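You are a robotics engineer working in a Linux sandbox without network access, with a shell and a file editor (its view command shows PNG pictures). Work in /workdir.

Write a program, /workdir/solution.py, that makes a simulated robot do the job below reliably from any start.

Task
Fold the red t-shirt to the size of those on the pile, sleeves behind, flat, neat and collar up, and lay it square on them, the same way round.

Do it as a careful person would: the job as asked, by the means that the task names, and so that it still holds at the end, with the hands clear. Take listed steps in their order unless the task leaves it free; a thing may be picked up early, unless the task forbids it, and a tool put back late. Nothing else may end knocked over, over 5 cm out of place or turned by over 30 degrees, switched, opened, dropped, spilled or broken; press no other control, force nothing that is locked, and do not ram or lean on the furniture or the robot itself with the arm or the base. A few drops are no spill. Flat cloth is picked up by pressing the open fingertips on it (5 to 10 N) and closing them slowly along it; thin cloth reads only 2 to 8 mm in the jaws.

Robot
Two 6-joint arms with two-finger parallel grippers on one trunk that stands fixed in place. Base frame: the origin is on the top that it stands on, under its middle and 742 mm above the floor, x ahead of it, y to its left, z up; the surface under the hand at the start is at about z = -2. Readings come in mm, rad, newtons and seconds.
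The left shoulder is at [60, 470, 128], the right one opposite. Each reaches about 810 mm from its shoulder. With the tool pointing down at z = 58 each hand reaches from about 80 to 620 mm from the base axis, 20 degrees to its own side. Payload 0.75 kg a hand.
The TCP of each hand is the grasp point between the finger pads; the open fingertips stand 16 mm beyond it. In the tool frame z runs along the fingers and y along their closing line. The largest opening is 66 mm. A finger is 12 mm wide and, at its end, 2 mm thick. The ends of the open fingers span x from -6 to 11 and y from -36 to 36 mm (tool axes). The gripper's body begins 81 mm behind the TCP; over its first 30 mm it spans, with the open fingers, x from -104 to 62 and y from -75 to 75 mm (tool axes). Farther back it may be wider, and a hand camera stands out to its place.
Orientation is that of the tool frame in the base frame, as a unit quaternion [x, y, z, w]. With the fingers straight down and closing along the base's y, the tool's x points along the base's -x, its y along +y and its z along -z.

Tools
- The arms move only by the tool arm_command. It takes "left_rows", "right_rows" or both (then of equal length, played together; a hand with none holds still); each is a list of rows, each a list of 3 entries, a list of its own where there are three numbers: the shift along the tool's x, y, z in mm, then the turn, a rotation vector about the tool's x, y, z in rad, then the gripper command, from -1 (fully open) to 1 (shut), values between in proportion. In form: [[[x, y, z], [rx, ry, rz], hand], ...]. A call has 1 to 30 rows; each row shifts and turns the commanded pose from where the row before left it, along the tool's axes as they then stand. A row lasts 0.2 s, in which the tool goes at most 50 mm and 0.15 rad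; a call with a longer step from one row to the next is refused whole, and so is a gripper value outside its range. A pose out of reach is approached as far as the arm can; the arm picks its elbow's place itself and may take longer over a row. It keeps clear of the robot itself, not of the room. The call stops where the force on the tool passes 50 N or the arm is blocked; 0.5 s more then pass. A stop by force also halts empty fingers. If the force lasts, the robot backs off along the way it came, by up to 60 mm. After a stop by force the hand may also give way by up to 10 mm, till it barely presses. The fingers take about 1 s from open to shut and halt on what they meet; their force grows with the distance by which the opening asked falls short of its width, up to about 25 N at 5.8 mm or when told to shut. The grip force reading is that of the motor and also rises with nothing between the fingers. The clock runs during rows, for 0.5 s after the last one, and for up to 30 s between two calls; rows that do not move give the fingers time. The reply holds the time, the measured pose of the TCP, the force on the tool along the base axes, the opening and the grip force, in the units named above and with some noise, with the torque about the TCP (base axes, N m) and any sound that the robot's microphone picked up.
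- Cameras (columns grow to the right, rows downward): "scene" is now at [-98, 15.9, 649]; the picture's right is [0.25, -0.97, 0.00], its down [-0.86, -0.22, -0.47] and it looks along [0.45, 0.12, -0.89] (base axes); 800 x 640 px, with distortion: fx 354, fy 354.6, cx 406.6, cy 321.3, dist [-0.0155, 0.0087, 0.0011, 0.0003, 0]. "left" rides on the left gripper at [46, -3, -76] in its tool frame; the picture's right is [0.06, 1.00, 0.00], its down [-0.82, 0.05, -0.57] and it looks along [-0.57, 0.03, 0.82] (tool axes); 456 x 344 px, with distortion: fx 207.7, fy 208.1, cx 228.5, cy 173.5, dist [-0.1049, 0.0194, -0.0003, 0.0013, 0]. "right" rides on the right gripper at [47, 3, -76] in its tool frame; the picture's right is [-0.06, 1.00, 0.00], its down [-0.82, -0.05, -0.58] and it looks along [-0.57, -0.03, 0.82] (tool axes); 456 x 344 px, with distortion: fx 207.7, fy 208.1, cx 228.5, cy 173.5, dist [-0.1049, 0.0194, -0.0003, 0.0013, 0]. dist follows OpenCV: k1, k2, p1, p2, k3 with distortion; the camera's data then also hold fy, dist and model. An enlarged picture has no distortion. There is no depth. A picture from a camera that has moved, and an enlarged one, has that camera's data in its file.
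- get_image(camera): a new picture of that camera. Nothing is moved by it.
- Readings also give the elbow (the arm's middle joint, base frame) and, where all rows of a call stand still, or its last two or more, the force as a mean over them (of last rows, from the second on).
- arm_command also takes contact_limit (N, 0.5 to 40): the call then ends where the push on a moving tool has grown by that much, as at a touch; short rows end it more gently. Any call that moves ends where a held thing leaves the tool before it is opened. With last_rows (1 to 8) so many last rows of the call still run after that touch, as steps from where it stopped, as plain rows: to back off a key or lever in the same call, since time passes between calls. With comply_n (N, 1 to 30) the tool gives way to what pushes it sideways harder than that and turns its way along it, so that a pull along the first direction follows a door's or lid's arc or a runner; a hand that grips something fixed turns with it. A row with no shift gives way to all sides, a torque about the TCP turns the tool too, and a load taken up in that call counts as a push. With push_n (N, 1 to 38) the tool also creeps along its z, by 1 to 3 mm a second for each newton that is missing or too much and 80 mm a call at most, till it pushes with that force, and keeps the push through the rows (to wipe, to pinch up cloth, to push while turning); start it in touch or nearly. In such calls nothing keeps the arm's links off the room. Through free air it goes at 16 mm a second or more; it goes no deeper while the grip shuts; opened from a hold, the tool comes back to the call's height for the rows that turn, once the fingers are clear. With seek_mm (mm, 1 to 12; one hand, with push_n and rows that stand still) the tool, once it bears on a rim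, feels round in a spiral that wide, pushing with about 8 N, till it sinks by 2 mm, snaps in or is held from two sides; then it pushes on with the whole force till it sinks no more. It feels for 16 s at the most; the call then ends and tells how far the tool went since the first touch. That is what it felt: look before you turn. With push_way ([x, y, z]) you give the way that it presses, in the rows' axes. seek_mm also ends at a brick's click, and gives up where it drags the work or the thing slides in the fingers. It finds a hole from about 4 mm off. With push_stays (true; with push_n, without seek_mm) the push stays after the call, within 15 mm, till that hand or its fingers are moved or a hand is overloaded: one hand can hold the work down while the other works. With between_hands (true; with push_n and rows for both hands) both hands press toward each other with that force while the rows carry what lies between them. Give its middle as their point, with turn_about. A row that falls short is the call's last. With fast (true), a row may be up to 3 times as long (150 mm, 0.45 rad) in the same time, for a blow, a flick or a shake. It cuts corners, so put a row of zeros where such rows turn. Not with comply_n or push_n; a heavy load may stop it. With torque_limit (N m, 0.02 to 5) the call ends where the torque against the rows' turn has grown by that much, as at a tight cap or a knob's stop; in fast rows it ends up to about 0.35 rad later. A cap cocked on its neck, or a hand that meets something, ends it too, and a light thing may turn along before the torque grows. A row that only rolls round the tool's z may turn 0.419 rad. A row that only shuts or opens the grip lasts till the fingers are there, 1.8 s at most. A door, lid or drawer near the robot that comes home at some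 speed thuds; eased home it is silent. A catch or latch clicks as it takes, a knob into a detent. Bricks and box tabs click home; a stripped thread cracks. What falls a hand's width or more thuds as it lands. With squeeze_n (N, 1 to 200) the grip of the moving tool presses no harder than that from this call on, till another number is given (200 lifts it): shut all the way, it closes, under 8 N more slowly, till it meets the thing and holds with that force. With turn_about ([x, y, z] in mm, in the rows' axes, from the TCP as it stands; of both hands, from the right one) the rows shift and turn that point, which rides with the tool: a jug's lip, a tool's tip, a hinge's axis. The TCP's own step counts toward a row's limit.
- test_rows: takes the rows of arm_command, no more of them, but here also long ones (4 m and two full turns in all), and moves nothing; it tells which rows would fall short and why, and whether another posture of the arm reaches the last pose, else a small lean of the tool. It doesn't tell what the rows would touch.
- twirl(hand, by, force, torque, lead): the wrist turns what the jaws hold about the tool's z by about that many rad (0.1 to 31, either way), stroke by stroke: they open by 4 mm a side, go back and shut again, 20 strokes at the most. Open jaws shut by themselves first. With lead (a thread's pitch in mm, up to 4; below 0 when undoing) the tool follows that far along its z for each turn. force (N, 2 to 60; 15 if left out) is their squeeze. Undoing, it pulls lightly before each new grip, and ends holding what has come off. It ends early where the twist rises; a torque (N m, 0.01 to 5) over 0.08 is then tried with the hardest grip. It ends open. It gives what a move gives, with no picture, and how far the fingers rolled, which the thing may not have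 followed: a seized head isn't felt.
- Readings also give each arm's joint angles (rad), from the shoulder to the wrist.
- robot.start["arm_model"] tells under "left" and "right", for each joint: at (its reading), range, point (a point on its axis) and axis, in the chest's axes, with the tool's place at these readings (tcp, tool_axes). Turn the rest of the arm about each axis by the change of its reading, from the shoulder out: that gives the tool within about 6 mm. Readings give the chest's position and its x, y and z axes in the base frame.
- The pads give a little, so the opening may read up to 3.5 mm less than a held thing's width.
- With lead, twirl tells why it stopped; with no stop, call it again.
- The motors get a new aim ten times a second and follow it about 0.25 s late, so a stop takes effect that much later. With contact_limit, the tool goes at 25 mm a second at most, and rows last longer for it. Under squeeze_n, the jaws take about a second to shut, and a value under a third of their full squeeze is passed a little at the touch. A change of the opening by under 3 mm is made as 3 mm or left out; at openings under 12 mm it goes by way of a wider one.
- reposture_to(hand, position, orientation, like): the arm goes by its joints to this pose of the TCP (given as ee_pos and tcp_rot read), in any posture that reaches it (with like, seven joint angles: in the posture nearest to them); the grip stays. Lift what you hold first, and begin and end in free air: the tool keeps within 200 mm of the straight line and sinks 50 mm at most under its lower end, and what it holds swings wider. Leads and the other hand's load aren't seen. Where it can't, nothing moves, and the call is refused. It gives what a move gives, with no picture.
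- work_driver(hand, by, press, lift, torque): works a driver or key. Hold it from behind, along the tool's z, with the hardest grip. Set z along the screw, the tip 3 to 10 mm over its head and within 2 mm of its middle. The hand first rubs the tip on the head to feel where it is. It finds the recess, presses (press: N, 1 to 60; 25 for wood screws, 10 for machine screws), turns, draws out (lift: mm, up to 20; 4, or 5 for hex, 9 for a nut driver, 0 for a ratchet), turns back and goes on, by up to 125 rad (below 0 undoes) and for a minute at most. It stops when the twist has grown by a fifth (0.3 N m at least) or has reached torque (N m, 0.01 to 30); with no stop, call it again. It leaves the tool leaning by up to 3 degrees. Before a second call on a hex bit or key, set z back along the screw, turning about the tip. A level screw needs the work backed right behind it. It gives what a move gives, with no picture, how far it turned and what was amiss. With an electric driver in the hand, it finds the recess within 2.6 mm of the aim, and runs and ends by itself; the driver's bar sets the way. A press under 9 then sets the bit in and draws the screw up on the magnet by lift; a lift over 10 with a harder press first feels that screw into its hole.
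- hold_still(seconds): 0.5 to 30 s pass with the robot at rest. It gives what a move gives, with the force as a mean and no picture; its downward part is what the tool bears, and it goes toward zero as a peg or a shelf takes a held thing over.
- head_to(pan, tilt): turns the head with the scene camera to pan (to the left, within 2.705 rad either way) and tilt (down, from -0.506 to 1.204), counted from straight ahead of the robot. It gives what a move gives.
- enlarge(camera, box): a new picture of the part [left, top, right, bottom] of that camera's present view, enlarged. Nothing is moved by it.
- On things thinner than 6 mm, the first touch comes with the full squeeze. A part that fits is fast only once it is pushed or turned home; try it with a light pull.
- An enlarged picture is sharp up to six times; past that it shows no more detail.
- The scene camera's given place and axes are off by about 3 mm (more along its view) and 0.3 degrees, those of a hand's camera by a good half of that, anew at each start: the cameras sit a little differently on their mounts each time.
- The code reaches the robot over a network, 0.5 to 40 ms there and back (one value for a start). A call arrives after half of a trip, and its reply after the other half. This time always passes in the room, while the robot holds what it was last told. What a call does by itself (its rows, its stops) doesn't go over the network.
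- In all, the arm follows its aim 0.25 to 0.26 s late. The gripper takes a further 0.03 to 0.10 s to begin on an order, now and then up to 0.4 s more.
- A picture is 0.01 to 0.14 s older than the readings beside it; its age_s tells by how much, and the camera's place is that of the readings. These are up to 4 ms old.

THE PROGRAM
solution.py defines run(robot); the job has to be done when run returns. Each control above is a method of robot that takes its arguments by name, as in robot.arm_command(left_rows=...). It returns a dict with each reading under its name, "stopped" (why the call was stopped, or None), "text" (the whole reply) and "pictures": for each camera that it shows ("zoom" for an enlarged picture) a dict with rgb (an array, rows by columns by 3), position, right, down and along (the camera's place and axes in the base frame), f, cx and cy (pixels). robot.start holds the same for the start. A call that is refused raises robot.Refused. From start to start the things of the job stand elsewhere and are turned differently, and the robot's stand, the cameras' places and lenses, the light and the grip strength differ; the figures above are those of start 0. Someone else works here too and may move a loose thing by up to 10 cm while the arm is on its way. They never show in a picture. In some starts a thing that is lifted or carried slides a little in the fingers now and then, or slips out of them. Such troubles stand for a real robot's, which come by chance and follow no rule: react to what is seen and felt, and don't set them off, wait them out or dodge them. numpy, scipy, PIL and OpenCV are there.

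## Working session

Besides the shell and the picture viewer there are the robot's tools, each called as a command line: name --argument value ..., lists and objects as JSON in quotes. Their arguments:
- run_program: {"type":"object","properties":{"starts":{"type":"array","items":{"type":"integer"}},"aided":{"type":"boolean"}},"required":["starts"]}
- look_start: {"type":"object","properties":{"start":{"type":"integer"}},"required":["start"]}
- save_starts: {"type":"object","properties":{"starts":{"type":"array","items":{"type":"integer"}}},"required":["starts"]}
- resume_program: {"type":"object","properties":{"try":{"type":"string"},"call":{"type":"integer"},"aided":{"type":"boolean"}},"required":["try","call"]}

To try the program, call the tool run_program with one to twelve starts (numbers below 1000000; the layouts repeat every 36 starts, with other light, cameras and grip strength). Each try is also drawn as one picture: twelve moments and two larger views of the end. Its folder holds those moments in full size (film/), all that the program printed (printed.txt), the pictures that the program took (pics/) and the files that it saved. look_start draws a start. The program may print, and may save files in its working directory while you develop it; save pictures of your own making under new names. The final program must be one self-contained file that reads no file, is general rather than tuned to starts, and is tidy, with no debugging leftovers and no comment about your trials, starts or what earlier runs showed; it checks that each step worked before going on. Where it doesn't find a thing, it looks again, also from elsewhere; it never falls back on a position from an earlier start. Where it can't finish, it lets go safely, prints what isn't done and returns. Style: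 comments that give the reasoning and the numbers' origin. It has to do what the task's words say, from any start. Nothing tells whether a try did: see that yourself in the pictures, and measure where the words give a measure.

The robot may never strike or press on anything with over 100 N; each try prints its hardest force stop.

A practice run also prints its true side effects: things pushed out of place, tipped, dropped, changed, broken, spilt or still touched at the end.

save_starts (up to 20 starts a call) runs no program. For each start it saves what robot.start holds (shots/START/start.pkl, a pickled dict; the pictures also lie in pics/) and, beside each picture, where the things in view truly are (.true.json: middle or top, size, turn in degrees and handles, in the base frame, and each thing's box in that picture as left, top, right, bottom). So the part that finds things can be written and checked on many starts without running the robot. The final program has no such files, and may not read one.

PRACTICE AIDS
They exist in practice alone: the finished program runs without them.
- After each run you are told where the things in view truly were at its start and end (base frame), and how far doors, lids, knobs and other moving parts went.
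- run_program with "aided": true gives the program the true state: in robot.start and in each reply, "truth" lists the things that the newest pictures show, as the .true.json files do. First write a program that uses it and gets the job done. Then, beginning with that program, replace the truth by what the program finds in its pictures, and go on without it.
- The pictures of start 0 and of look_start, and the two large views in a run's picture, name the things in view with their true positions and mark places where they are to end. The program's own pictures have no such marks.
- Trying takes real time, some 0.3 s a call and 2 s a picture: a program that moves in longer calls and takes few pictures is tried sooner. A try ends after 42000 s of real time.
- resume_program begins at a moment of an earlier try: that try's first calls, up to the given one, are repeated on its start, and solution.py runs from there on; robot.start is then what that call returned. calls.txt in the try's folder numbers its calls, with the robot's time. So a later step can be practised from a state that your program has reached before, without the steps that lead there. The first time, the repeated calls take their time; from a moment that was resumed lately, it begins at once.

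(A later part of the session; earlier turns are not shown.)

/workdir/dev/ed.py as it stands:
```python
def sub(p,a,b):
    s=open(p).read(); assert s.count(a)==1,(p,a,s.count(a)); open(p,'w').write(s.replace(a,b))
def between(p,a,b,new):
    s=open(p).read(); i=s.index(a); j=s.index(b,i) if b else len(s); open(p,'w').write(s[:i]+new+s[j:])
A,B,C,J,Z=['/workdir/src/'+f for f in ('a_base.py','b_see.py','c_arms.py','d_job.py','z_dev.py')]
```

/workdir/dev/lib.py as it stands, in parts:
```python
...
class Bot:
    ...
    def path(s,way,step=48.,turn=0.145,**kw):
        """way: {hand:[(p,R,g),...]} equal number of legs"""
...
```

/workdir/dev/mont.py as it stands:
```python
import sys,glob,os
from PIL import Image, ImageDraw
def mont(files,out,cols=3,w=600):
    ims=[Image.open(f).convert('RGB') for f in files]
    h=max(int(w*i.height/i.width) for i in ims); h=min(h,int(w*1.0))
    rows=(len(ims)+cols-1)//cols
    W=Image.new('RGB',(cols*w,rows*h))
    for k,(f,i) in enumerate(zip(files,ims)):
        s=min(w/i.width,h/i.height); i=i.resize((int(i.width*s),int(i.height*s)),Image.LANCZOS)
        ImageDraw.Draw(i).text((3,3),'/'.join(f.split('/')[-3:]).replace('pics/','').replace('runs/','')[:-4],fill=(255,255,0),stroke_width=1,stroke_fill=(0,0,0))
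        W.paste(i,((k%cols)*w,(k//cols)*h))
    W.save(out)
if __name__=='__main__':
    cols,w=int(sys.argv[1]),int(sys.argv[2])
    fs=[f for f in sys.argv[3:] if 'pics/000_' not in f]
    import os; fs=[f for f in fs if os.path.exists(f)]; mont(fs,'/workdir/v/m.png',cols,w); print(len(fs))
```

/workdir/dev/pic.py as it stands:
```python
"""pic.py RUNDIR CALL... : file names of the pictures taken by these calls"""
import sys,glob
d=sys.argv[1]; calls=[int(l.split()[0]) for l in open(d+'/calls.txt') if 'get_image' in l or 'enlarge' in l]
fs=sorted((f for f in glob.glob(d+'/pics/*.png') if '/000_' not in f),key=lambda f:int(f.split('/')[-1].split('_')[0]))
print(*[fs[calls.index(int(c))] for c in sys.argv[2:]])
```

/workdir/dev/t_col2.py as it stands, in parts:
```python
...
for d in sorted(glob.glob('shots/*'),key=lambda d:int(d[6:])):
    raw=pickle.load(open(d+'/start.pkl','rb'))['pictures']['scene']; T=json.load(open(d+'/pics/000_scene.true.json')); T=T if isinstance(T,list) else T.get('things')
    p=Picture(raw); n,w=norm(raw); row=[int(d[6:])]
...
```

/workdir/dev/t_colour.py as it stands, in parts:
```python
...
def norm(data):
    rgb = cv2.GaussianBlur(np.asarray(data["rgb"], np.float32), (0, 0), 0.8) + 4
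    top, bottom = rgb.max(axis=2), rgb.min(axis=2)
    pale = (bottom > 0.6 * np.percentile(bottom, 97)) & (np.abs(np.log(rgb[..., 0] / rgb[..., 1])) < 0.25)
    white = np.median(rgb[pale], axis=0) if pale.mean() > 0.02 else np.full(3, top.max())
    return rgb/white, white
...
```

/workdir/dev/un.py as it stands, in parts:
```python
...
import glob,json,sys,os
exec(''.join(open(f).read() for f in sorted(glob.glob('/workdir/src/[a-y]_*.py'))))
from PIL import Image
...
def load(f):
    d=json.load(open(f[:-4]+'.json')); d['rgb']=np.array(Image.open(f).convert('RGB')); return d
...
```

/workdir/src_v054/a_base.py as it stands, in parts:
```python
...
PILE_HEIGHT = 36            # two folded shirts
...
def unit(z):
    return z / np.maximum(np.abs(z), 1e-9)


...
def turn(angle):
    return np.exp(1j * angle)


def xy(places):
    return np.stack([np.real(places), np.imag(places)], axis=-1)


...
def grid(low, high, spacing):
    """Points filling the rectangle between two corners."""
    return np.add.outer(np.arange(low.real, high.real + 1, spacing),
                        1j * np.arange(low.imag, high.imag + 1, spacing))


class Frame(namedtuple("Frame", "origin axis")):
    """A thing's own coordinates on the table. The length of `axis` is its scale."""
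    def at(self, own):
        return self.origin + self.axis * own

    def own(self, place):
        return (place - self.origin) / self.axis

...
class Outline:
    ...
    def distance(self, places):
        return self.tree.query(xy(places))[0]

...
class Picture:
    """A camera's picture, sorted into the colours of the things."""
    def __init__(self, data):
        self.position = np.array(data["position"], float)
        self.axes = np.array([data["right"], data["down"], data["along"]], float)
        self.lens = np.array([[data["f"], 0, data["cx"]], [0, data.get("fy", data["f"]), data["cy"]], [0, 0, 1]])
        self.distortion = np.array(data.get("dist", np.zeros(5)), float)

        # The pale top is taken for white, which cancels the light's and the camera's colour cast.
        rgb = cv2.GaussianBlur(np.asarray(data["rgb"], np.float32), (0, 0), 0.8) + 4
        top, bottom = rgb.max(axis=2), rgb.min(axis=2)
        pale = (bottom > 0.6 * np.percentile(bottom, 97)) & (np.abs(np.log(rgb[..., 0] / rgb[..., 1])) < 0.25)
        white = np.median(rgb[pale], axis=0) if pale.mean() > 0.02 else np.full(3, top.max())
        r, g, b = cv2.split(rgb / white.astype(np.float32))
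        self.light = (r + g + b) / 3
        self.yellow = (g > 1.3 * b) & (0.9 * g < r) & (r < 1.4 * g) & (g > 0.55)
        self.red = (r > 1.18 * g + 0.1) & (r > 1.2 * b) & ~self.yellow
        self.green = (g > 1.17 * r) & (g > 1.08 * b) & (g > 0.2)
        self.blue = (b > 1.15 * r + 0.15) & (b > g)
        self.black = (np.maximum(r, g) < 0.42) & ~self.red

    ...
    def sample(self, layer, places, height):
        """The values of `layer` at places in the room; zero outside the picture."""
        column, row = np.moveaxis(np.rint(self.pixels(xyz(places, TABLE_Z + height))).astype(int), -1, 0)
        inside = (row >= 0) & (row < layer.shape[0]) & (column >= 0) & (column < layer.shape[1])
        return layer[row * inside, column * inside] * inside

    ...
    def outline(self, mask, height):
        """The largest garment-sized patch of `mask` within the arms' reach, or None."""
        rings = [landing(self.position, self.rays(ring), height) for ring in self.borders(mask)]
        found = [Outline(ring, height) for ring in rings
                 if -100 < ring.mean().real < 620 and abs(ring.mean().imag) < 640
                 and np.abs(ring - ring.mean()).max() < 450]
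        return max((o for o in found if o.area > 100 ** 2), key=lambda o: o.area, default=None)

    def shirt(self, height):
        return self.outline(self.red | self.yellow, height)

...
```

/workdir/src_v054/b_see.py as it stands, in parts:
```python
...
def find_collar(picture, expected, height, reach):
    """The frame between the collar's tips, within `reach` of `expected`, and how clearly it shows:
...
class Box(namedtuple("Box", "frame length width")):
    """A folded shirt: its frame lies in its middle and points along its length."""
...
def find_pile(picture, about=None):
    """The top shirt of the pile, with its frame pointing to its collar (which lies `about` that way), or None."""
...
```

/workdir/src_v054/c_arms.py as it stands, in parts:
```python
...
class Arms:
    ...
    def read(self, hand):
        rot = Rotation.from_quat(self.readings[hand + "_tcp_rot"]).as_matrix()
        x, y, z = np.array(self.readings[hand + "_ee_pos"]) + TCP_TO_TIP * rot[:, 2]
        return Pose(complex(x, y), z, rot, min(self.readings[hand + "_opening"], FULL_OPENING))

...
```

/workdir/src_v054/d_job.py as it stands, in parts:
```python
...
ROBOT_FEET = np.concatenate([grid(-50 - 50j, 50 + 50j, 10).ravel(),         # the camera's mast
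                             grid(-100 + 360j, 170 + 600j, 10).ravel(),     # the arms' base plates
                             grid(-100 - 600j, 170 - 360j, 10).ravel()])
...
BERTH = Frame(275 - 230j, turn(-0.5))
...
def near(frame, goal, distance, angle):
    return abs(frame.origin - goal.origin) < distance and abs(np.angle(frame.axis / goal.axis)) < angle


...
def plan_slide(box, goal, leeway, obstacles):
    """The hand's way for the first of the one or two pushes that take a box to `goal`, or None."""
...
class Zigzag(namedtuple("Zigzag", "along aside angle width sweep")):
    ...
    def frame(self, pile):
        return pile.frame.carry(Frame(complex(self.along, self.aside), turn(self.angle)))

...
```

View /workdir/v/chroma.png

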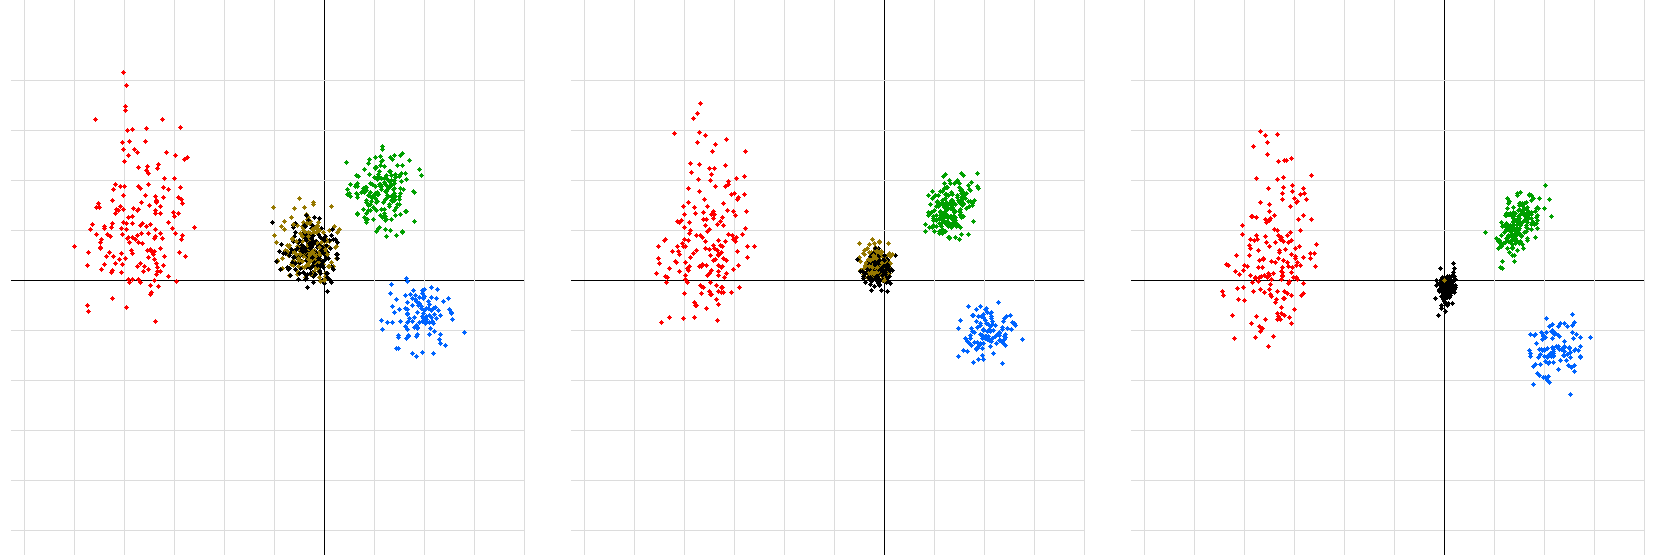

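```bash
cd /workdir && cat > dev/t_pile.py <<'EOF'
__name__='x'
exec(open('dev/un.py').read())
import pickle
old={}; exec(''.join(open(f).read() for f in sorted(glob.glob('/workdir/src_v054/[a-y]_*.py'))),old)
if not os.path.exists('/tmp/pilefiles.pkl'):
    FS=[]
    for d in sorted(glob.glob('runs/04[456]_*')+glob.glob('runs/05*')):
        got=[]
        for f in sorted(glob.glob(d+'/pics/0[0-3]?_zoom.png')):
            p=old['Picture'](load(f)); h,w=p.red.shape
            if p.green[h//3:2*h//3,w//3:2*w//3].mean()>.5: got.append(f)
        FS+=sorted({got[0],got[-1]}) if got else []
    pickle.dump(FS,open('/tmp/pilefiles.pkl','wb'))
FS=pickle.load(open('/tmp/pilefiles.pkl','rb')); R=[]
for f in FS:
    raw=load(f); p=Picture(raw); a=old['find_pile'](old['Picture'](raw)); b=find_pile(p)
    if b is None: print(f,'None'); continue
    o=p.outline(p.green,26); band=grid(b.length/2-75-20j,b.length/2-22+20j,2)
    con=[p.sample(p.light,b.frame.at(e*band),PILE_HEIGHT).mean(axis=1).std() for e in (1,-1)]
    red=p.red; p.red=p.green; cl=[find_collar(p,Frame(b.frame.at(e*b.length/2),b.frame.axis*e),PILE_HEIGHT,18+12j)[1] for e in (1,-1)]
    sh=b.frame.own(a.frame.origin)
    R.append([b.length,b.width,b.length-a.length,b.width-a.width,-sh.real,-sh.imag,o.area/b.length/b.width,con[0]/con[1],*cl,b.length/b.width])
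    if abs(b.length-a.length)>6 or abs(b.width-a.width)>6 or abs(np.angle(b.frame.axis))>1: print(f,np.round(R[-1],2),round(np.angle(b.frame.axis),2))
np.set_printoptions(precision=3,suppress=True,linewidth=200); print(len(R),'L W dL dW du dv fill contrast clar+ clar- ratio'); print(np.percentile(R,[0,5,50,95,100],axis=0))
EOF
python3 - <<'EOF'
exec(open('/workdir/dev/ed.py').read())
sub(A,"self.green = (g > 1.17 * r) & (g > 1.08 * b) & (g > 0.2)","self.green = (g > 1.1 * r) & (g > 0.73 * r + 0.37 * b) & (g + r > 1.7 * b) & (g > 0.22)")
EOF
python3 dev/t_pile.py
```

```text
runs/046_start107/pics/019_zoom.png [ 2.1668e+02  1.7399e+02  8.0200e+00  6.0200e+00  2.0500e+00 -5.6000e-01
  9.5000e-01  4.7900e+00  7.0000e-02  2.0000e-02  1.2500e+00] -0.46
runs/054_start305/pics/006_zoom.png [ 2.1725e+02  1.8123e+02  4.4600e+01  1.2770e+01  2.3480e+01 -2.3500e+00
  9.6000e-01  5.0500e+00  7.0000e-02  2.0000e-02  1.2000e+00] -0.18
runs/054_start305/pics/025_zoom.png [ 2.1944e+02  1.7328e+02  5.6400e+00  4.1500e+00 -1.5400e+00 -1.1900e+00
  9.6000e-01  6.0000e+00  1.0000e-01  2.0000e-02  1.2700e+00] 1.0
115 L W dL dW du dv fill contrast clar+ clar- ratio
[[204.316 171.426   0.506   0.244  -1.544  -2.354   0.938   2.913   0.063   0.018   1.117]
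 [208.675 173.211   0.626   0.335  -0.189  -0.251   0.948   4.115   0.065   0.02    1.139]
 [214.514 180.      1.113   0.81    0.021   0.024   0.96    5.282   0.072   0.022   1.198]
 [219.845 183.771   3.003   2.702   0.272   0.205   0.967   6.295   0.083   0.026   1.252]
 [221.473 184.689  44.604  12.768  23.48    0.478   0.969   7.283   0.103   0.03    1.286]]
```

```bash
cd /workdir && cat > /tmp/b.py <<'EOF'
__name__='x'
exec(open('dev/un.py').read())
import pickle
src=''.join(open(f).read() for f in sorted(glob.glob('/workdir/src/[a-y]_*.py')))
loose={}; exec(src.replace('(r > 1.18 * g + 0.1) & (r > 1.2 * b)','(r > 1.16 * g + 0.05) & (r > 1.1 * b)'),loose)
old={}; exec(''.join(open(f).read() for f in sorted(glob.glob('/workdir/src_v054/[a-y]_*.py'))),old)
bad=[];red=[]
for d in sorted(glob.glob('shots/*'),key=lambda d:int(d[6:])):
    raw=pickle.load(open(d+'/start.pkl','rb'))['pictures']['scene']; T=json.load(open(d+'/pics/000_scene.true.json'))['things']
    p=Picture(raw); t=next((t for t in T if 'green' in t['name']),None); o=p.outline(p.green,26)
    if t and o:
        far=np.abs(o.points-complex(*t['centre'][:2])).max()
        if far>155: print(d,'green reaches',round(far))
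    elif t: print(d,'no pile')
    P=grid(130-500j,560+330j,4).ravel()
    if t: P=P[np.abs(P-complex(*t['centre'][:2]))>160]; bad.append((round(p.sample(p.green,P,26).mean(),4),round(p.sample(old['Picture'](raw).green,P,26).mean(),4),d[6:]))
    a=p.shirt(10); b=loose['Picture'](raw).shirt(10)
    if a and b: red.append((round(b.area/a.area,3),round(a.distance(b.points).max()),d[6:]))
print([tuple(map(float,b)) for b in sorted(bad)[-8:]]); print([tuple(map(float,b)) for b in sorted(red)[-10:]],sorted(red)[len(red)//2])
EOF
python3 /tmp/b.py; python3 dev/t_col2.py
```

```text
[(0.0, 0.0, 6.0), (0.0, 0.0, 7.0), (0.0, 0.0, 8.0), (0.0, 0.0, 9.0), (0.0001, 0.0, 1043.0), (0.0001, 0.0, 272.0), (0.0001, 0.0, 30.0), (0.0003, 0.0, 1003.0)]
[(1.032, 3.0, 241.0), (1.033, 3.0, 1035.0), (1.034, 4.0, 246.0), (1.035, 5.0, 24.0), (1.036, 3.0, 212.0), (1.036, 3.0, 247.0), (1.037, 3.0, 34.0), (1.037, 4.0, 1025.0), (1.038, 7.0, 240.0), (1.042, 10.0, 237.0)] (np.float64(1.023), 3, '28')

red r/g 1.671(237) 1.700(214) 1.719(1036) 1.720(246) 1.974(1040) 2.393(1024) 2.416(20) 2.422(266) 2.461(3)
red r/b 1.654(1038) 1.657(210) 1.663(1044) 1.680(211) 2.221(217) 3.640(1022) 3.802(1016) 3.827(224) 3.874(1058)
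red g/b 0.799(1006) 0.835(209) 0.839(256) 0.839(25) 1.103(202) 1.753(1010) 1.839(1058) 1.855(1016) 1.855(1022)
red g 0.355(1001) 0.360(224) 0.364(1054) 0.374(250) 0.479(1058) 0.627(1040) 0.633(236) 0.645(1055) 0.656(214)
red hit 1.000(0) 1.000(1) 1.000(2) 1.000(3) 1.000(252) 1.000(1056) 1.000(1057) 1.000(1058) 1.000(1059)
green g/r 1.219(0) 1.221(1038) 1.237(248) 1.247(277) 1.331(1033) 1.462(1008) 1.473(1052) 1.479(1058) 1.495(224)
green g/b 1.131(1039) 1.131(260) 1.157(201) 1.158(1049) 1.281(234) 1.431(30) 1.433(1014) 1.438(266) 1.473(1058)
green g 0.437(260) 0.467(1025) 0.479(1036) 0.526(7) 0.712(259) 0.921(214) 0.927(239) 0.944(1059) 0.985(1055)
green hit 1.000(0) 1.000(1) 1.000(2) 1.000(3) 1.000(252) 1.000(1056) 1.000(1057) 1.000(1058) 1.000(1059)
false red 0.000(28) 0.000(20) 0.000(19) 0.000(16) 0.001(207) 0.002(216) 0.002(4) 0.002(1029) 0.002(1044)
false yellow 0.000(0) 0.000(1) 0.000(2) 0.000(3) 0.000(252) 0.000(1058) 0.000(1057) 0.000(1059) 0.000(305)
false green 0.000(5) 0.000(31) 0.000(20) 0.000(17) 0.004(203) 0.021(9) 0.021(261) 0.021(1017) 0.022(1053)
```

```bash
cd /workdir && cat > dev/t_slide.py <<'EOF'
"""plan the pushes out and back for all layouts, with noise"""
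import glob,json,sys,time
exec(''.join(open(f).read() for f in sorted(glob.glob('/workdir/src/[a-y]_*.py'))))
from multiprocessing import Pool
def one(s):
    T=json.load(open(f'shots/{s}/pics/000_scene.true.json'))['things']; t=next((t for t in T if 'green' in t['name']),None)
    if not t:
        for c in('right','left'): t=t or next((t for t in json.load(open(f'shots/{s}/pics/000_{c}.true.json'))['things'] if 'green' in t['name']),None)
    if not t: return f'{s} unknown'
    C=np.array([complex(*c[:2]) for c in t['corners']]); ax=turn(np.angle(np.sum(unit(C-np.roll(C,1))**4))/4); rng=np.random.default_rng(s); out=''
    for k in range(int(sys.argv[1])):
        home=Frame(complex(*t['centre'][:2])+complex(*rng.normal(0,4,2)),ax*turn(rng.normal(0,.04)))
        box=Box(Frame(BERTH.origin+complex(*rng.uniform(-18,18,2)),BERTH.axis*turn(rng.uniform(-.15,.15))),rng.uniform(206,220),rng.uniform(174,186))
        t0=time.process_time(); out+='=' if near(box.frame,home,20,.18) else '.' if plan_slide(box,home,*ARGS(home,box)) else 'X'
        if time.process_time()-t0>5: out+=f'({time.process_time()-t0:.0f}s)'
    return f'{s} ({home.origin.real:.0f},{home.origin.imag:.0f}) {np.degrees(np.angle(ax)):.0f} {out}'
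ARGS=(lambda h,b:(12,cKDTree(xy(ROBOT_FEET)))) if plan_slide.__code__.co_argcount==4 else (lambda h,b:(ROBOT_FEET,))
with Pool(2) as P: print(' | '.join(P.map(one,range(36))))
box=Box(Frame(276-247j,turn(np.radians(-27))),208,184); h=Frame(160-266j,turn(np.radians(-18))); print('311',bool(plan_slide(box,h,*ARGS(h,box))))
EOF
time python3 dev/t_slide.py 6
```

```text
0 (294,-163) 12 ...... | 1 (168,-265) -19 ...... | 2 (183,-218) -28 ...... | 3 (225,-245) -6 ...... | 4 (332,-273) -8 ...... | 5 (451,-404) -42 ...... | 6 (184,-222) 26 ...... | 7 (302,-283) 41 ...... | 8 (311,-367) 22 ...... | 9 (385,-191) 25 ...... | 10 (363,-220) 19 ...... | 11 (204,-257) -21 ...... | 12 (372,-254) 20 ...... | 13 (339,-338) -14 ...... | 14 (241,-187) -14 ...... | 15 (207,-270) -10 ...... | 16 (277,-207) 42 ...... | 17 (346,-418) -9 ...... | 18 (96,-234) -22 ...... | 19 (223,-261) -29 ...... | 20 (328,-409) -38 ...... | 21 (253,-209) -17 =..... | 22 (265,-241) 24 ...... | 23 (164,-264) -18 ...... | 24 (398,-377) -34 ...... | 25 (284,-298) -17 ...... | 26 (322,-349) -27 ...... | 27 (363,-333) -32 ...... | 28 (384,-346) 1 ...... | 29 (165,-233) 23 ...... | 30 (289,-337) 11 ...... | 31 (335,-531) -28 ...... | 32 (274,-290) 17 ...... | 33 (421,-421) 8 ...... | 34 (214,-284) -25 X..... | 35 (314,-357) 35 ......
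311 False
real	0m6.056s
user	0m7.658s
sys	0m0.128s
```

```bash
cd /workdir && python3 dev/un.py runs/054_start3{04,06,07,08,09,10,12,13,14,15}
```

```text
== 304
5 pile (265,-214) 42 213x179
18 pile (296,-288) 6 217x176
31 pile (290,-231) -21 218x175
310 half (205,7) lead 45
315 half (205,7) lead 45
319 half (205,7) lead 45
386 half (216,6) lead 13
409 held 204x172 col -6 [-12, -8, 1, -12, 9, -7, 9, 0] A63 J76
423 held 203x177 col -13 [-6, -1, 1, -2, 4, -7, 2, 0] J116
437 held 204x188 col -5 [-5, 4, 5, 4, -7, -1, 4, 8] J62
445 free 212x196 col 1 [-10, 3, 2, 4, -11, -8, 7, 14] W72 E58
447 free 212x196 col 1 [-10, 3, 2, 4, -11, -8, 7, 14] W72 E58
456 free 212x197 col 4 [-10, 1, 4, 4, -11, -8, 5, 17] W82 E67
465 free 210x199 col 10 [-13, 1, 4, 6, -11, -8, 6, 17] W92 E69 A55
474 free 208x202 col 9 [-12, -2, 5, 6, -12, -9, 7, 19] W102 E77
476 free 208x202 col 9 [-12, -2, 5, 6, -12, -9, 7, 19] W102 E77
== 306
5 pile (91,-233) -22 214x180
17 pile (255,-246) -24 207x183
29 pile (303,-258) -23 204x183
42 pile (262,-236) -28 205x183
132 half (206,-4) lead 28
158 held 203x180 col -7 [-18, -14, -5, -8, 31, 18, 6, 3] L70 E125 J131 V62
172 held 204x185 col -6 [8, 26, 1, -5, 2, -1, 4, -2] L112 E103 A69 J119 V63
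186 held 202x194 col 0 [-3, 5, 11, 4, 5, 1, 9, 0] W80 J62 S67 V64
200 held 211x179 col -8 [1, 19, -3, -2, 6, 3, 0, 0] L97 E75 A71
214 held 204x191 col -0 [-2, 9, 11, 6, 3, 5, 4, -3] L56 W61 S71 V71
223 free 211x199 col 7 [-2, 5, 10, 9, 0, 0, 2, -1] 
225 free 211x199 col 7 [-2, 5, 10, 9, 0, 0, 2, -1] 
234 free 212x201 col 9 [-3, 7, 11, 8, -1, 1, 3, 1] W55
236 free 212x201 col 9 [-3, 6, 11, 8, -1, 1, 3, 1] 
== 307
6 pile (218,-259) -28 215x179
18 pile (320,-289) -29 207x182
31 pile (263,-238) -30 206x182
130 half (216,7) lead 16
157 held 217x175 col 2 [9, 20, -4, -11, 13, 5, 3, -1] L132 E81
171 held 216x180 col 2 [-5, 1, 10, -1, 20, 16, -4, -2] L85 E81
185 held 216x175 col 8 [2, 7, 0, -9, 3, 7, 0, 3] L59
194 free 215x189 col 0 [0, 16, 2, -7, -2, -2, -1, 10] L57 E65 A65
196 free 215x189 col 0 [0, 16, 2, -7, -2, -2, -1, 10] L57 E65 A65
205 free 215x189 col 1 [0, 17, 2, -7, -2, -2, -2, 9] L60 E67 A68
207 free 215x189 col 1 [0, 17, 2, -7, -2, -2, -2, 9] L60 E67 A68
== 308
6 pile (326,-413) -38 219x181
89 pile (382,-327) -40 223x175
101 pile (273,-232) -29 213x180
130 half (213,-7) lead 31
154 held 202x170 col -10 [2, 1, -9, -14, 16, -10, 7, -1] L70 E64 A105 J143
169 held 215x191 col 3 [3, 4, 5, 10, 7, 4, 3, 4] W57 J69
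183 held 217x186 col 10 [6, 14, -1, 5, -5, 3, 3, 3] L70 E58
197 held 213x175 col -6 [12, 29, -9, -6, -12, 3, 3, -2] L128 E115 A66
211 held 210x183 col 21 [-7, -1, 7, 0, 2, 11, 4, -4] C78
220 free 230x186 col 12 [-7, 6, 2, -1, -2, 8, 4, -2] J57
222 free 230x186 col 13 [-7, 6, 2, -1, -2, 8, 4, -2] J57
231 free 226x186 col 12 [-7, 6, 3, -1, 3, 7, 4, -2] J72
240 free 227x185 col 10 [-7, 8, 2, -2, 5, 9, 4, -3] L67 A59 J76
242 free 227x185 col 10 [-7, 8, 2, -2, 5, 9, 4, -3] L67 A59 J76
== 309
5 pile (244,-209) -17 217x181
17 pile (269,-212) -26 210x184
101 half (219,0) lead 14
128 held 223x186 col -7 [-5, -4, -2, -2, 35, 10, 4, 8] L126 E142 A104 J87
143 held 222x186 col 1 [5, 6, 9, -8, 15, 5, 4, 7] L86 W65 E60 A69
158 held 220x176 col 0 [1, 4, 6, -12, 13, 6, -1, -2] L68 A72
173 held 220x181 col 5 [1, 7, -4, 0, -4, 6, -1, 0] 
183 free 228x197 col -3 [7, 11, 0, 3, -2, -4, 4, 9] 
185 free 228x197 col -3 [7, 11, 0, 3, -2, -4, 4, 9] 
194 free 226x198 col 1 [7, 11, 1, 3, -3, -6, 5, 10] 
196 free 226x198 col 1 [7, 11, 1, 3, -3, -6, 5, 10] 
== 310
6 pile (260,-250) 24 214x180
18 pile (330,-222) -6 209x183
32 pile (274,-210) -20 209x183
172 half (217,-6) lead 21
191 half (216,-1) lead 5
195 half (216,-1) lead 5
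204 pile (261,-250) -27 216x178
206 half (216,-1) lead 5
215 pile (266,-238) -21 216x177
217 half (216,-1) lead 5
280 half (216,8) lead 22
305 held 219x178 col -2 [-4, -2, 8, 1, 12, 8, -8, -3] 
314 free 215x187 col 1 [-5, -4, 9, 0, 5, -7, 1, 3] 
316 free 214x187 col 1 [-5, -4, 9, 0, 5, -7, 1, 3] 
325 free 214x189 col 3 [-7, -3, 11, 0, 6, -6, 1, 3] W57
335 free 213x193 col 4 [-11, -5, 14, -1, 7, -7, 4, 7] W83 E56 A59
337 free 213x193 col 5 [-12, -5, 14, 0, 7, -7, 3, 7] W83 E56 A57
== 312
6 pile (382,-371) -34 218x181
19 pile (267,-241) -30 213x183
136 half (209,-9) lead 37
162 held 222x180 col -5 [-4, -7, 21, 15, 17, 7, -20, -10] E83 B81
176 held 228x176 col -6 [4, 2, 9, -1, 5, 3, -5, 6] W58
186 free 231x177 col -2 [7, 2, 6, 0, 4, 2, -11, -8] 
188 free 232x177 col -2 [7, 2, 6, 0, 4, 2, -11, -8] 
197 free 229x179 col -9 [8, 1, 6, 1, 3, 2, -15, -6] E58 J56
206 free 235x177 col -8 [8, 2, 5, 0, 5, 4, -14, -9] L55
208 free 234x177 col -8 [8, 2, 5, 0, 5, 4, -14, -8] 
== 313
5 pile (268,-297) -18 214x178
17 pile (273,-243) -23 219x171
141 half (208,-11) lead 31
168 held 221x156 col 6 [1, 19, 1, -15, -17, -4, -9, -4] L57 E74 A72 S61
182 held 216x171 col -0 [4, 11, 3, -6, -14, 3, -4, 3] L57 E57 A68
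196 held 214x176 col 0 [0, 6, 8, 0, -2, 4, -2, 3] 
206 free 216x179 col 0 [-4, 2, 6, -1, -7, 0, -7, 1] 
208 free 216x179 col -0 [-4, 2, 6, -1, -7, 0, -7, 1] 
217 free 215x181 col 0 [-3, 2, 8, -1, -8, 0, -5, 3] 
219 free 216x181 col 0 [-3, 2, 8, -1, -8, 0, -5, 3] 
== 314
6 pile (310,-345) -27 217x180
18 pile (321,-285) -28 221x175
30 pile (264,-236) -28 214x179
116 half (204,14) lead 41
121 half (204,14) lead 41
125 half (204,14) lead 41
202 half (216,-5) lead 13
226 held 205x187 col -2 [-12, -12, 5, 6, 9, 15, 5, 4] E60 J180 V66
240 held 198x188 col -11 [0, 3, 3, 8, -4, -2, 5, 3] B80 J91 V66
254 held 204x185 col -6 [-2, 1, 1, 6, 1, 0, 8, 0] W56 J83 S57
268 held 203x182 col -6 [0, 5, 1, 7, -2, 4, 4, -2] B80 J81 S57 V75
277 free 236x192 col 1 [7, 9, 0, 8, 4, -5, 3, 4] J147
282 free 236x192 col 1 [7, 9, 0, 8, 4, -5, 3, 4] J147
289 free 233x190 col 7 [8, 9, -1, 8, 2, -6, 1, 1] J148
494 half (212,1) lead 25
518 held 204x188 col 10 [-15, -12, 16, 8, 14, 16, -1, 0] W62 E66 J59
526 free 214x192 col 3 [-4, -6, 15, 9, 11, 12, 0, -3] W63 E62
528 free 214x192 col 3 [-5, -6, 15, 8, 11, 12, 0, -3] W62 E61
537 free 216x192 col 3 [-3, -5, 15, 9, 11, 12, -1, -2] W58 E61
546 free 217x192 col 3 [-2, -4, 15, 9, 11, 13, -1, -3] W57 E60
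548 free 217x192 col 3 [-2, -4, 15, 9, 11, 13, -1, -3] W57 E60
== 315
6 pile (360,-319) -32 217x180
76 pile (266,-235) -29 211x183
108 half (216,-2) lead 22
135 held 210x185 col 9 [-8, -8, -9, -13, 17, 5, 21, 4] E82 A67 J83 S61
150 held 211x186 col -0 [-3, -3, 1, 5, 11, -2, 1, -4] J94
165 held 211x185 col 5 [2, 2, 0, 2, 0, -1, 2, -2] 
175 free 218x194 col 9 [6, 8, 1, 3, -5, -11, 3, 6] 
177 free 217x195 col 9 [6, 8, 1, 3, -5, -11, 3, 6] 
187 free 217x194 col 10 [7, 7, 1, 3, -2, -8, 3, 7] 
189 free 217x194 col 10 [7, 7, 1, 3, -2, -8, 3, 7] 
```

```bash
cd /workdir && python3 dev/mont.py 6 300 /tmp/un/{304_445,304_476,306_236,307_207,308_242,309_196,310_314,310_337,311_255,312_186,312_208,313_219,314_277,314_548,315_189}free.png /tmp/un/304_319half.png /tmp/un/314_125half.png /tmp/un/312_136half.png
```

```text
18
```

View /workdir/v/m.png

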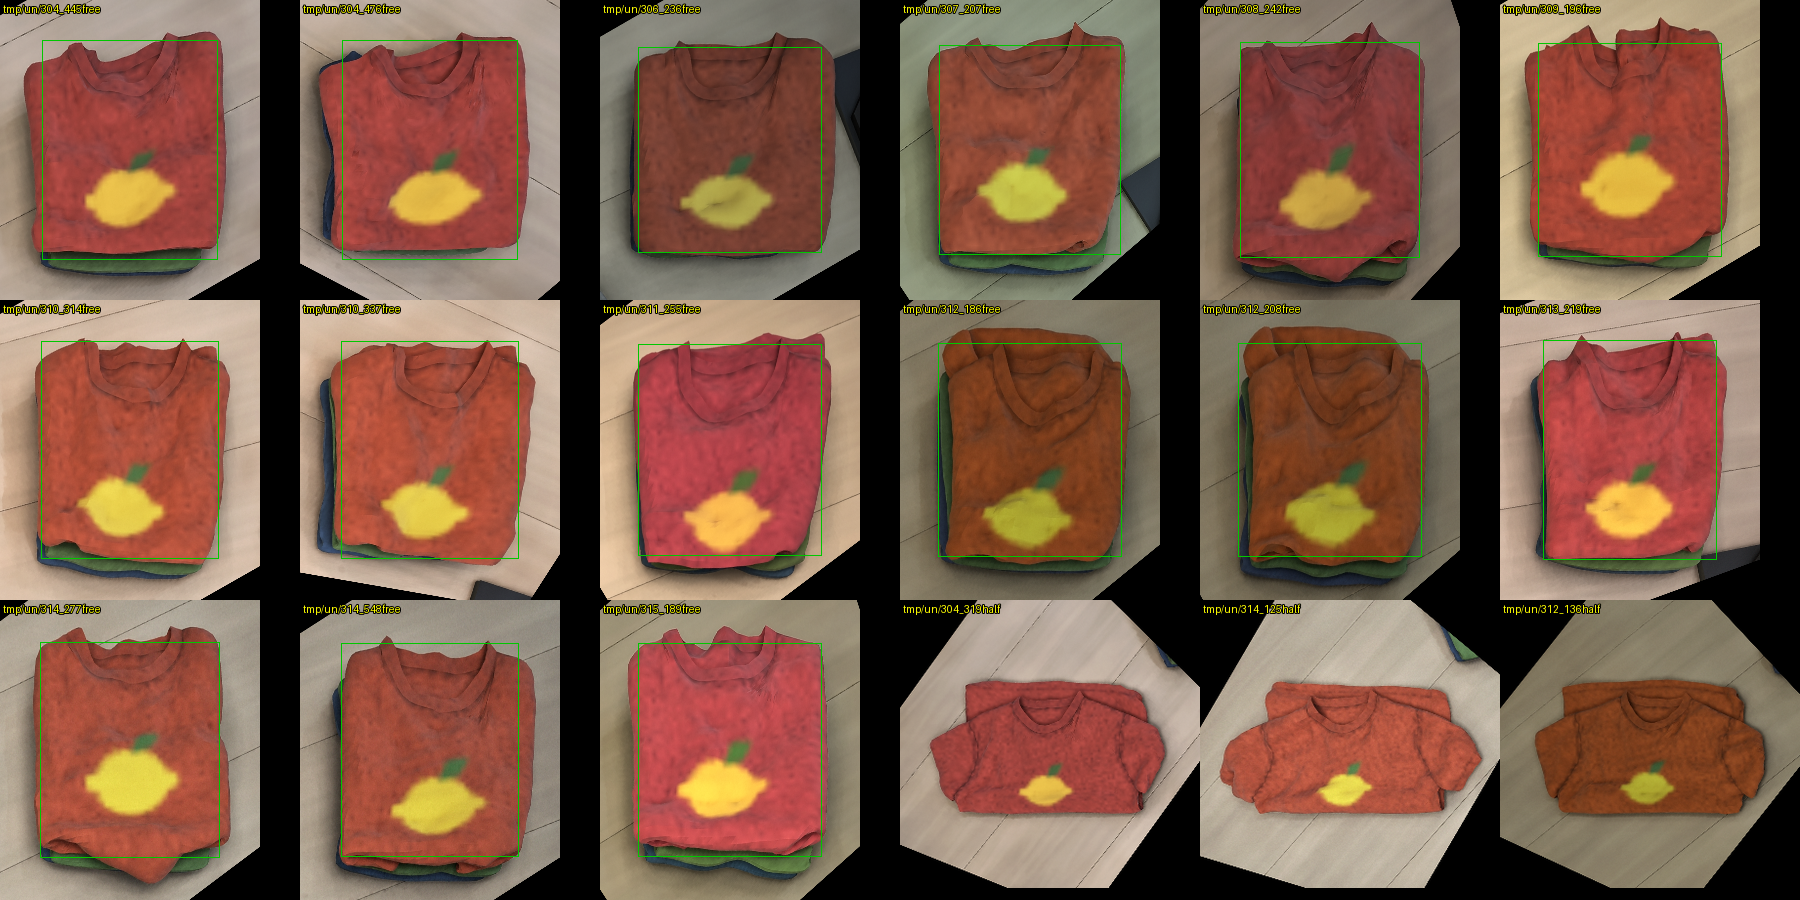

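```bash
cd /workdir && ls runs/054_start310/pics | grep png | awk -F_ '$1>=170 && $1<=192' | tr '\n' ' '; python3 - <<'EOF'
import glob,json
for f in sorted(glob.glob('/workdir/runs/054_start310/pics/1[78]?_*.json')):
    d=json.load(open(f)); print(f[-16:],d['position'],d['along'])
EOF
python3 dev/pic.py runs/054_start310 $(grep -E "get_image|enlarge" runs/054_start310/calls.txt | awk '$1>140 && $1<175{print $1}') | tr ' ' '\n' | sed 's/.*pics.//' | tr '\n' ' '; sed -n 145,178p runs/054_start310/calls.txt | tr '\n' ';'; python3 dev/mont.py 7 260 /tmp/un/304_*open.png /tmp/un/314_[234]*open.png  /tmp/un/310_[01]*open.png
```

```text
171_scene.png 172_zoom.png 174_left.png 175_right.png 180_left.png 181_right.png 184_left.png 185_right.png 190_scene.png 191_zoom.png 192_scene.png s/171_scene.json [-88.1, 10.8, 658.4] [0.575, 0.0865, -0.8135]
cs/172_zoom.json [-88.1, 10.8, 658.4] [0.575, 0.0865, -0.8135]
cs/174_left.json [301.3, 340.9, 216.9] [-0.2864, -0.5077, -0.8126]
s/175_right.json [283.7, -24.3, 142.5] [0.6127, 0.6994, -0.368]
cs/180_left.json [282.3, 300.2, 84.9] [-0.2865, -0.5038, -0.8149]
s/181_right.json [347.9, 62.0, 50.5] [0.6155, 0.7167, -0.3278]
cs/184_left.json [275.1, 301.5, 84.9] [-0.2889, -0.502, -0.8152]
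s/185_right.json [352.0, 67.3, 51.1] [0.6143, 0.7138, -0.3361]
167_scene.png 168_zoom.png 171_scene.png 172_zoom.png 174_left.png 175_right.png 180_left.png 181_right.png 184_left.png 185_right.png 190_scene.png 191_zoom.png 192_scene.png 193_zoom.png 194_scene.png 195_zoom.png 197_scene.png 145 185.8 s enlarge;146 187.9 s arm_command;147 191.8 s arm_command;148 191.8 s get_image;149 191.9 s enlarge;150 195.8 s arm_command;151 195.8 s get_image;152 195.9 s get_image;153 197.1 s arm_command;154 199.0 s arm_command;155 200.7 s arm_command;156 201.4 s arm_command;157 201.4 s get_image;158 201.5 s get_image;159 203.2 s arm_command;160 203.2 s get_image;161 203.2 s get_image;162 206.0 s arm_command;163 207.9 s arm_command;164 212.0 s arm_command;165 213.4 s arm_command;166 213.4 s get_image;167 213.5 s enlarge;168 213.6 s get_image;169 213.7 s enlarge;170 213.8 s get_image;171 213.8 s enlarge;172 217.9 s arm_command;173 217.9 s get_image;174 219.3 s arm_command;175 221.3 s arm_command;176 224.1 s arm_command;177 225.4 s arm_command;178 229.1 s arm_command;40
```

View /workdir/v/m.png

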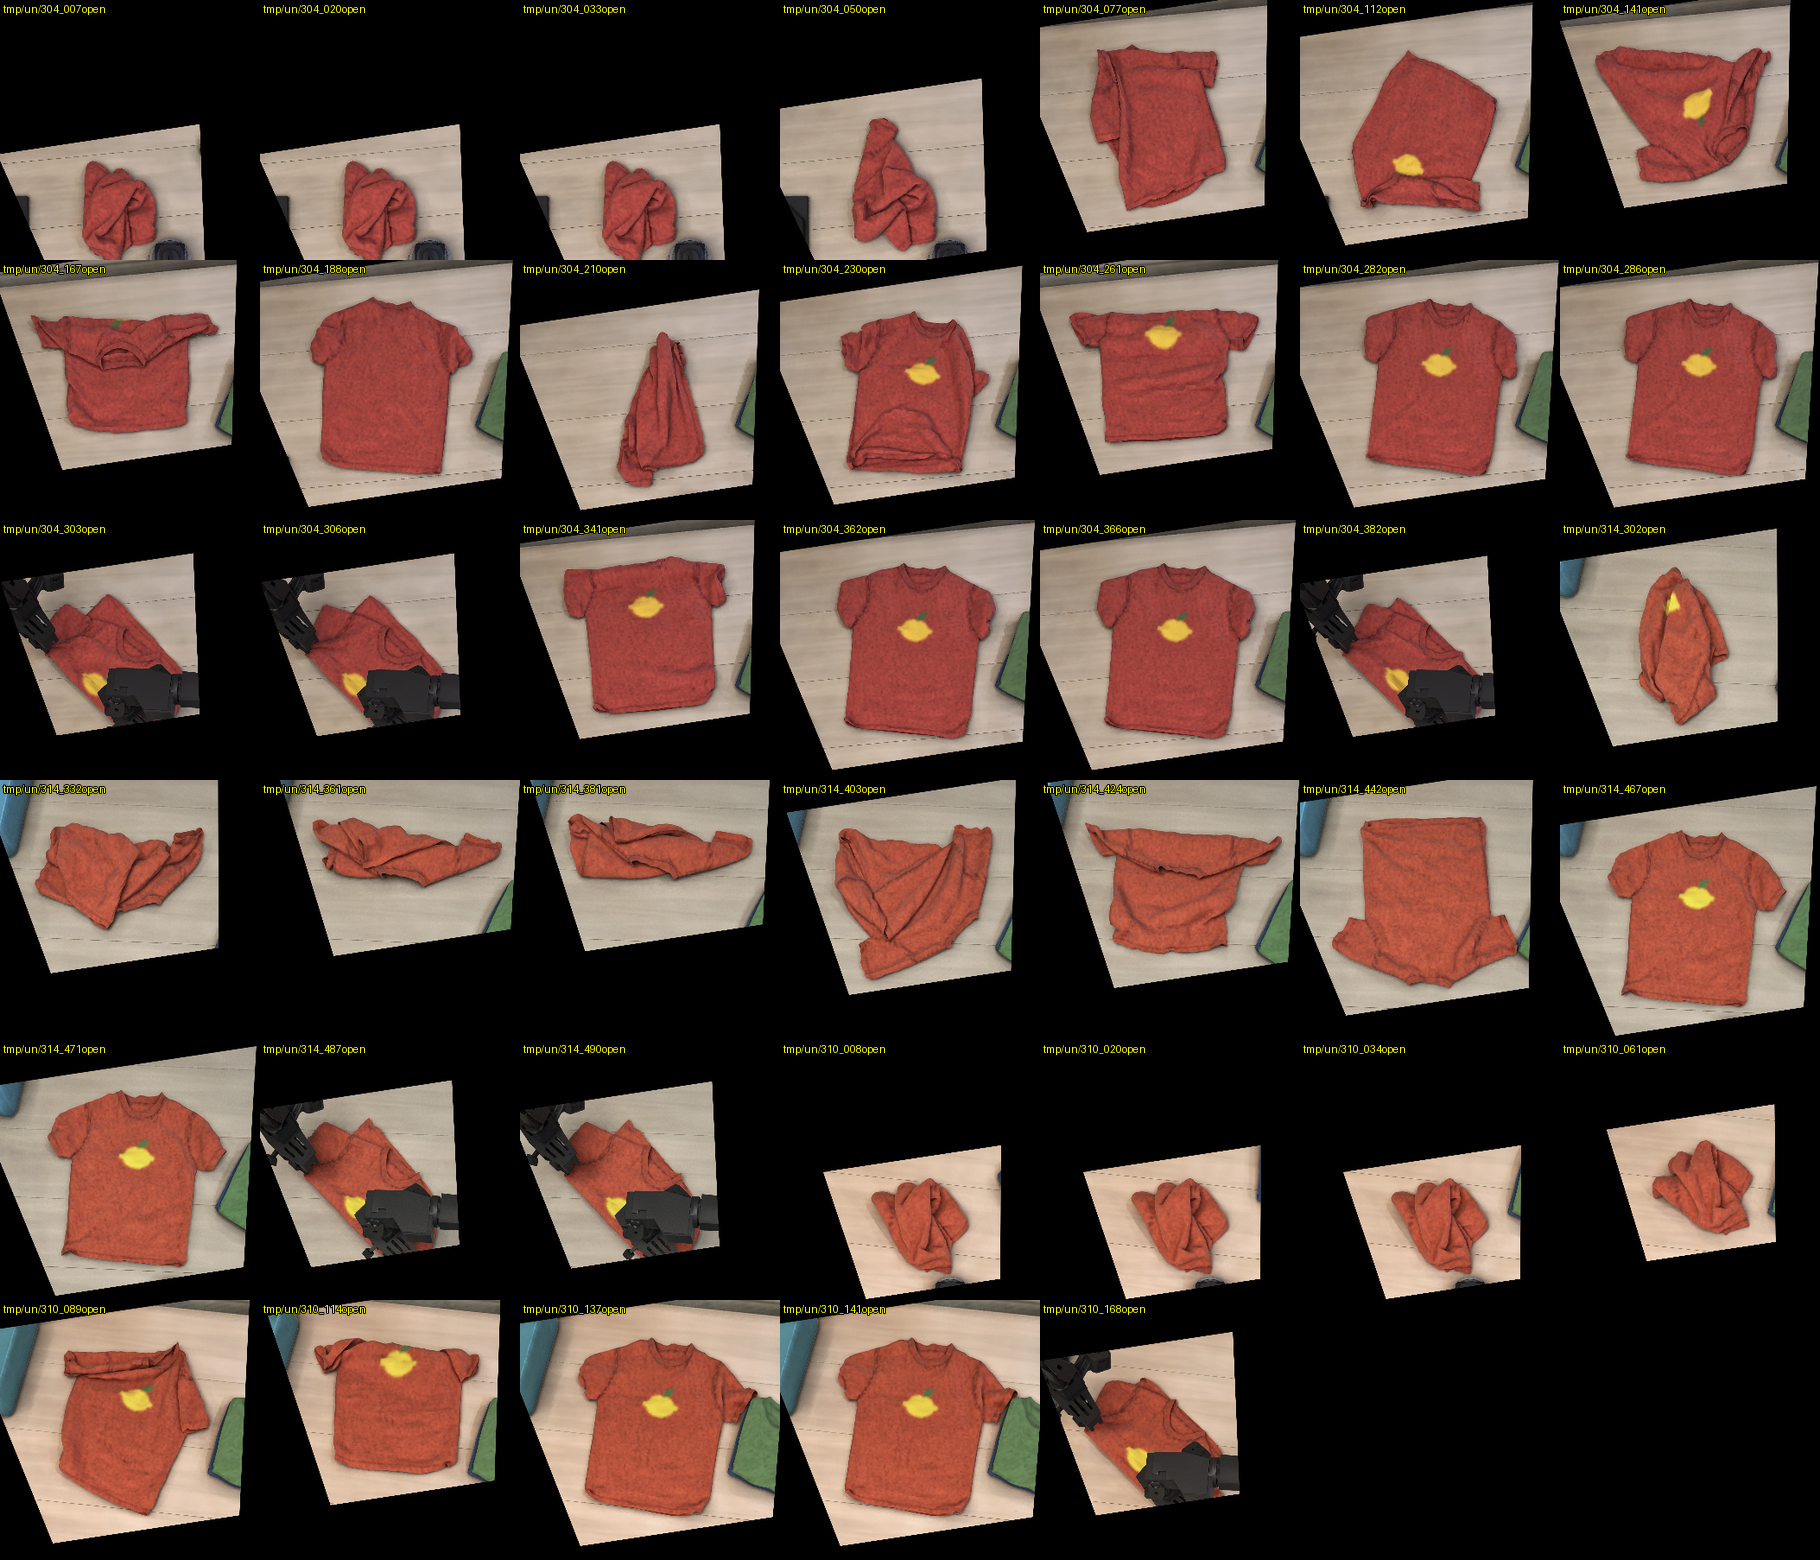

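```bash
cd /workdir && python3 - <<'EOF'
import glob,re,numpy as np,collections
S=collections.defaultdict(list)
for d in sorted(glob.glob('runs/046_*')+glob.glob('runs/053_*')):
    stage=''
    for l in open(d+'/log.txt'):
        if l.startswith('DO '): stage=l.split()[1]
        if l.startswith('HALF'): stage='half+'
        if l.startswith('HANG'): stage='stack'
        if l.startswith('#'):
            name=l.split()[3]
            for h,x,y,z,fx,fy,fz in re.findall(r'\| (\w) \[ *(-?\d+) +(-?\d+) +(-?\d+)\] F\[ *(-?\d+) +(-?\d+) +(-?\d+)\]',l):
                S[stage,name,h].append((np.linalg.norm([int(fx),int(fy),int(fz)]),int(fz),abs(complex(int(x)-60,abs(int(y)-(470 if h=='l' else -470))))))
for k,v in sorted(S.items()):
    v=np.array(v)
    if v[:,0].max()>24: print(*k,len(v),'|F|',np.percentile(v[:,0],[10,50,90,100]).round(),'Fz',np.percentile(v[:,1],[10,50,90]).round(),'r',np.median(v[:,2]).round())
EOF
grep -A22 -m1 "^PINCH left.*out 1[23]" runs/053_start120/log.txt | tail -0; awk '/^HALF/{c++} c==3' runs/053_start120/log.txt | head -22 | cut -c1-170
```

```text
stack cross_pile/go l 927 |F| [ 3.  8. 11. 27.] Fz [-4. -2.  2.] r 653.0
HALF (-19,-3) 2 ['(197,168)-1', '(202,-145)7', '(83,-167)-4', '(97,218)-4', '(198,-7)2'] collar (210,-4) hem-sh 20
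PINCH left (268,268) out 136 facing -134 lean 0.12
PINCH right (400,144) out -44 facing 48 lean 0.66
#100 [1336 143.9] pinch/approach n18 | l [283 304 126] F[0 0 2] o66.0 | r [335  55  86] F[-3 -6  0] o66.0  
  sight left h17 (-3,-2) z -4 rot [1 2 0] agree 0.97
  sight right h18 (3,-5) z -0 rot [-4  0  1] agree 0.99
#103 [1342 145.6] _/pinch n3 | l [269 264  31] F[ 2 -1  2] o33.8 | r [402 140   8] F[ -6 -11   0] o66.0  
#104 [1364 147.3] pinch/touch_down n10 | l [268 266  10] F[ 2 -2 -3] o33.8 | r [404 144   2] F[-1 -3  3] o66.0 stopped in row 6 (right hand): touch 
#105 [1390 149.1] pinch/touch_down n7 | l [270 264  -2] F[-1  1  2] o33.8 stopped in row 6 (left hand): touch 
#106 [1401 149.8] _/pinch n1 | l [270 263  -3] F[-3  3 16] o34.4 | r [404 143   2] F[ 5 10  6] o66.0  
  sight left h19 (-1,-0) z 1 rot [2 2 0] agree 0.96
  sight right h20 (9,-2) z 3 rot [-5 -1  1] agree 0.99
#109 [1434 151.9] pinch/correct n6 | l [266 265  -2] F[-2  3 16] o34.4 | r [412 148   2] F[0 0 4] o66.0  
  sight left h21 (-2,-2) z 0 rot [1 2 0] agree 0.98
  sight right h22 (10,-2) z 3 rot [-6 -2  0] agree 0.99
#112 [1513 155.9] pinch/shut n9 | l [271 260  -2] F[-2  3 11] o4.0 | r [394 164   3] F[0 1 6] o4.3  
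#115 [1601 160.6] lift_halved/go n19 | l [162 134 391] F[ 3  2 -3] o3.7 | r [291  29 384] F[-1  2 -4] o4.3  
HANG span 172/166 ['(-166,87)391 o3.7', '(-171,-79)384 o4.3'] ['(-147,-104)332', '(-191,-83)165', '(-258,29)85', '(-96,-21)283', '(-217,-91)306']
PILE (268,-228) -20 209x179 g(274,-232) b(281,-229)
WAY [-7, 0, 0.0, 184, 20]
#119 [1641 163.1] cross_pile/go n7 | l [259 -52 371] F[ 1  6 -4] o3.7 | r [ 413 -116  378] F[-10  -3  -5] o4.3  
#120 [1686 165.6] cross_pile/go n10 | l [ 163 -279  214] F[ 1 10 -1] o3.7 | r [ 318 -340  214] F[5 0 0] o4.3  
```

```bash
cd /workdir && python3 dev/mont.py 4 450 runs/054_start310/pics/{172_zoom,180_left,184_left,191_zoom}.png runs/054_start314/pics/{282,289}_zoom.png runs/054_start314/pics/301_scene.png; grep -n -B12 -A12 "^$(python3 - <<'EOF'
import glob
d='/workdir/runs/054_start314'; calls=[int(l.split()[0]) for l in open(d+'/calls.txt') if 'get_image' in l or 'enlarge' in l]
fs=sorted((f for f in glob.glob(d+'/pics/*.png') if '/000_' not in f),key=lambda f:int(f.split('/')[-1].split('_')[0]))
print(calls[[i for i,f in enumerate(fs) if '289_' in f][0]])
EOF
) " runs/054_start314/calls.txt | cut -d- -f2 | tr '\n' ';'
```

```text
7
252 321.4 s enlarge;253 323.2 s arm_command;254 324.6 s arm_command;255 325.9 s arm_command;256 325.9 s get_image;257 326.0 s enlarge;258 329.4 s arm_command;259 332.8 s arm_command;260 334.5 s arm_command;261 336.6 s arm_command;262 338.0 s arm_command;263 338.0 s get_image;264:264 338.1 s enlarge;265 341.1 s arm_command;266 344.9 s arm_command;267 347.1 s arm_command;268 348.6 s arm_command;269 350.7 s arm_command;270 357.1 s arm_command;271 359.6 s arm_command;272 363.6 s arm_command;273 363.6 s get_image;274 363.7 s enlarge;275 363.8 s get_image;276 363.9 s enlarge;
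```

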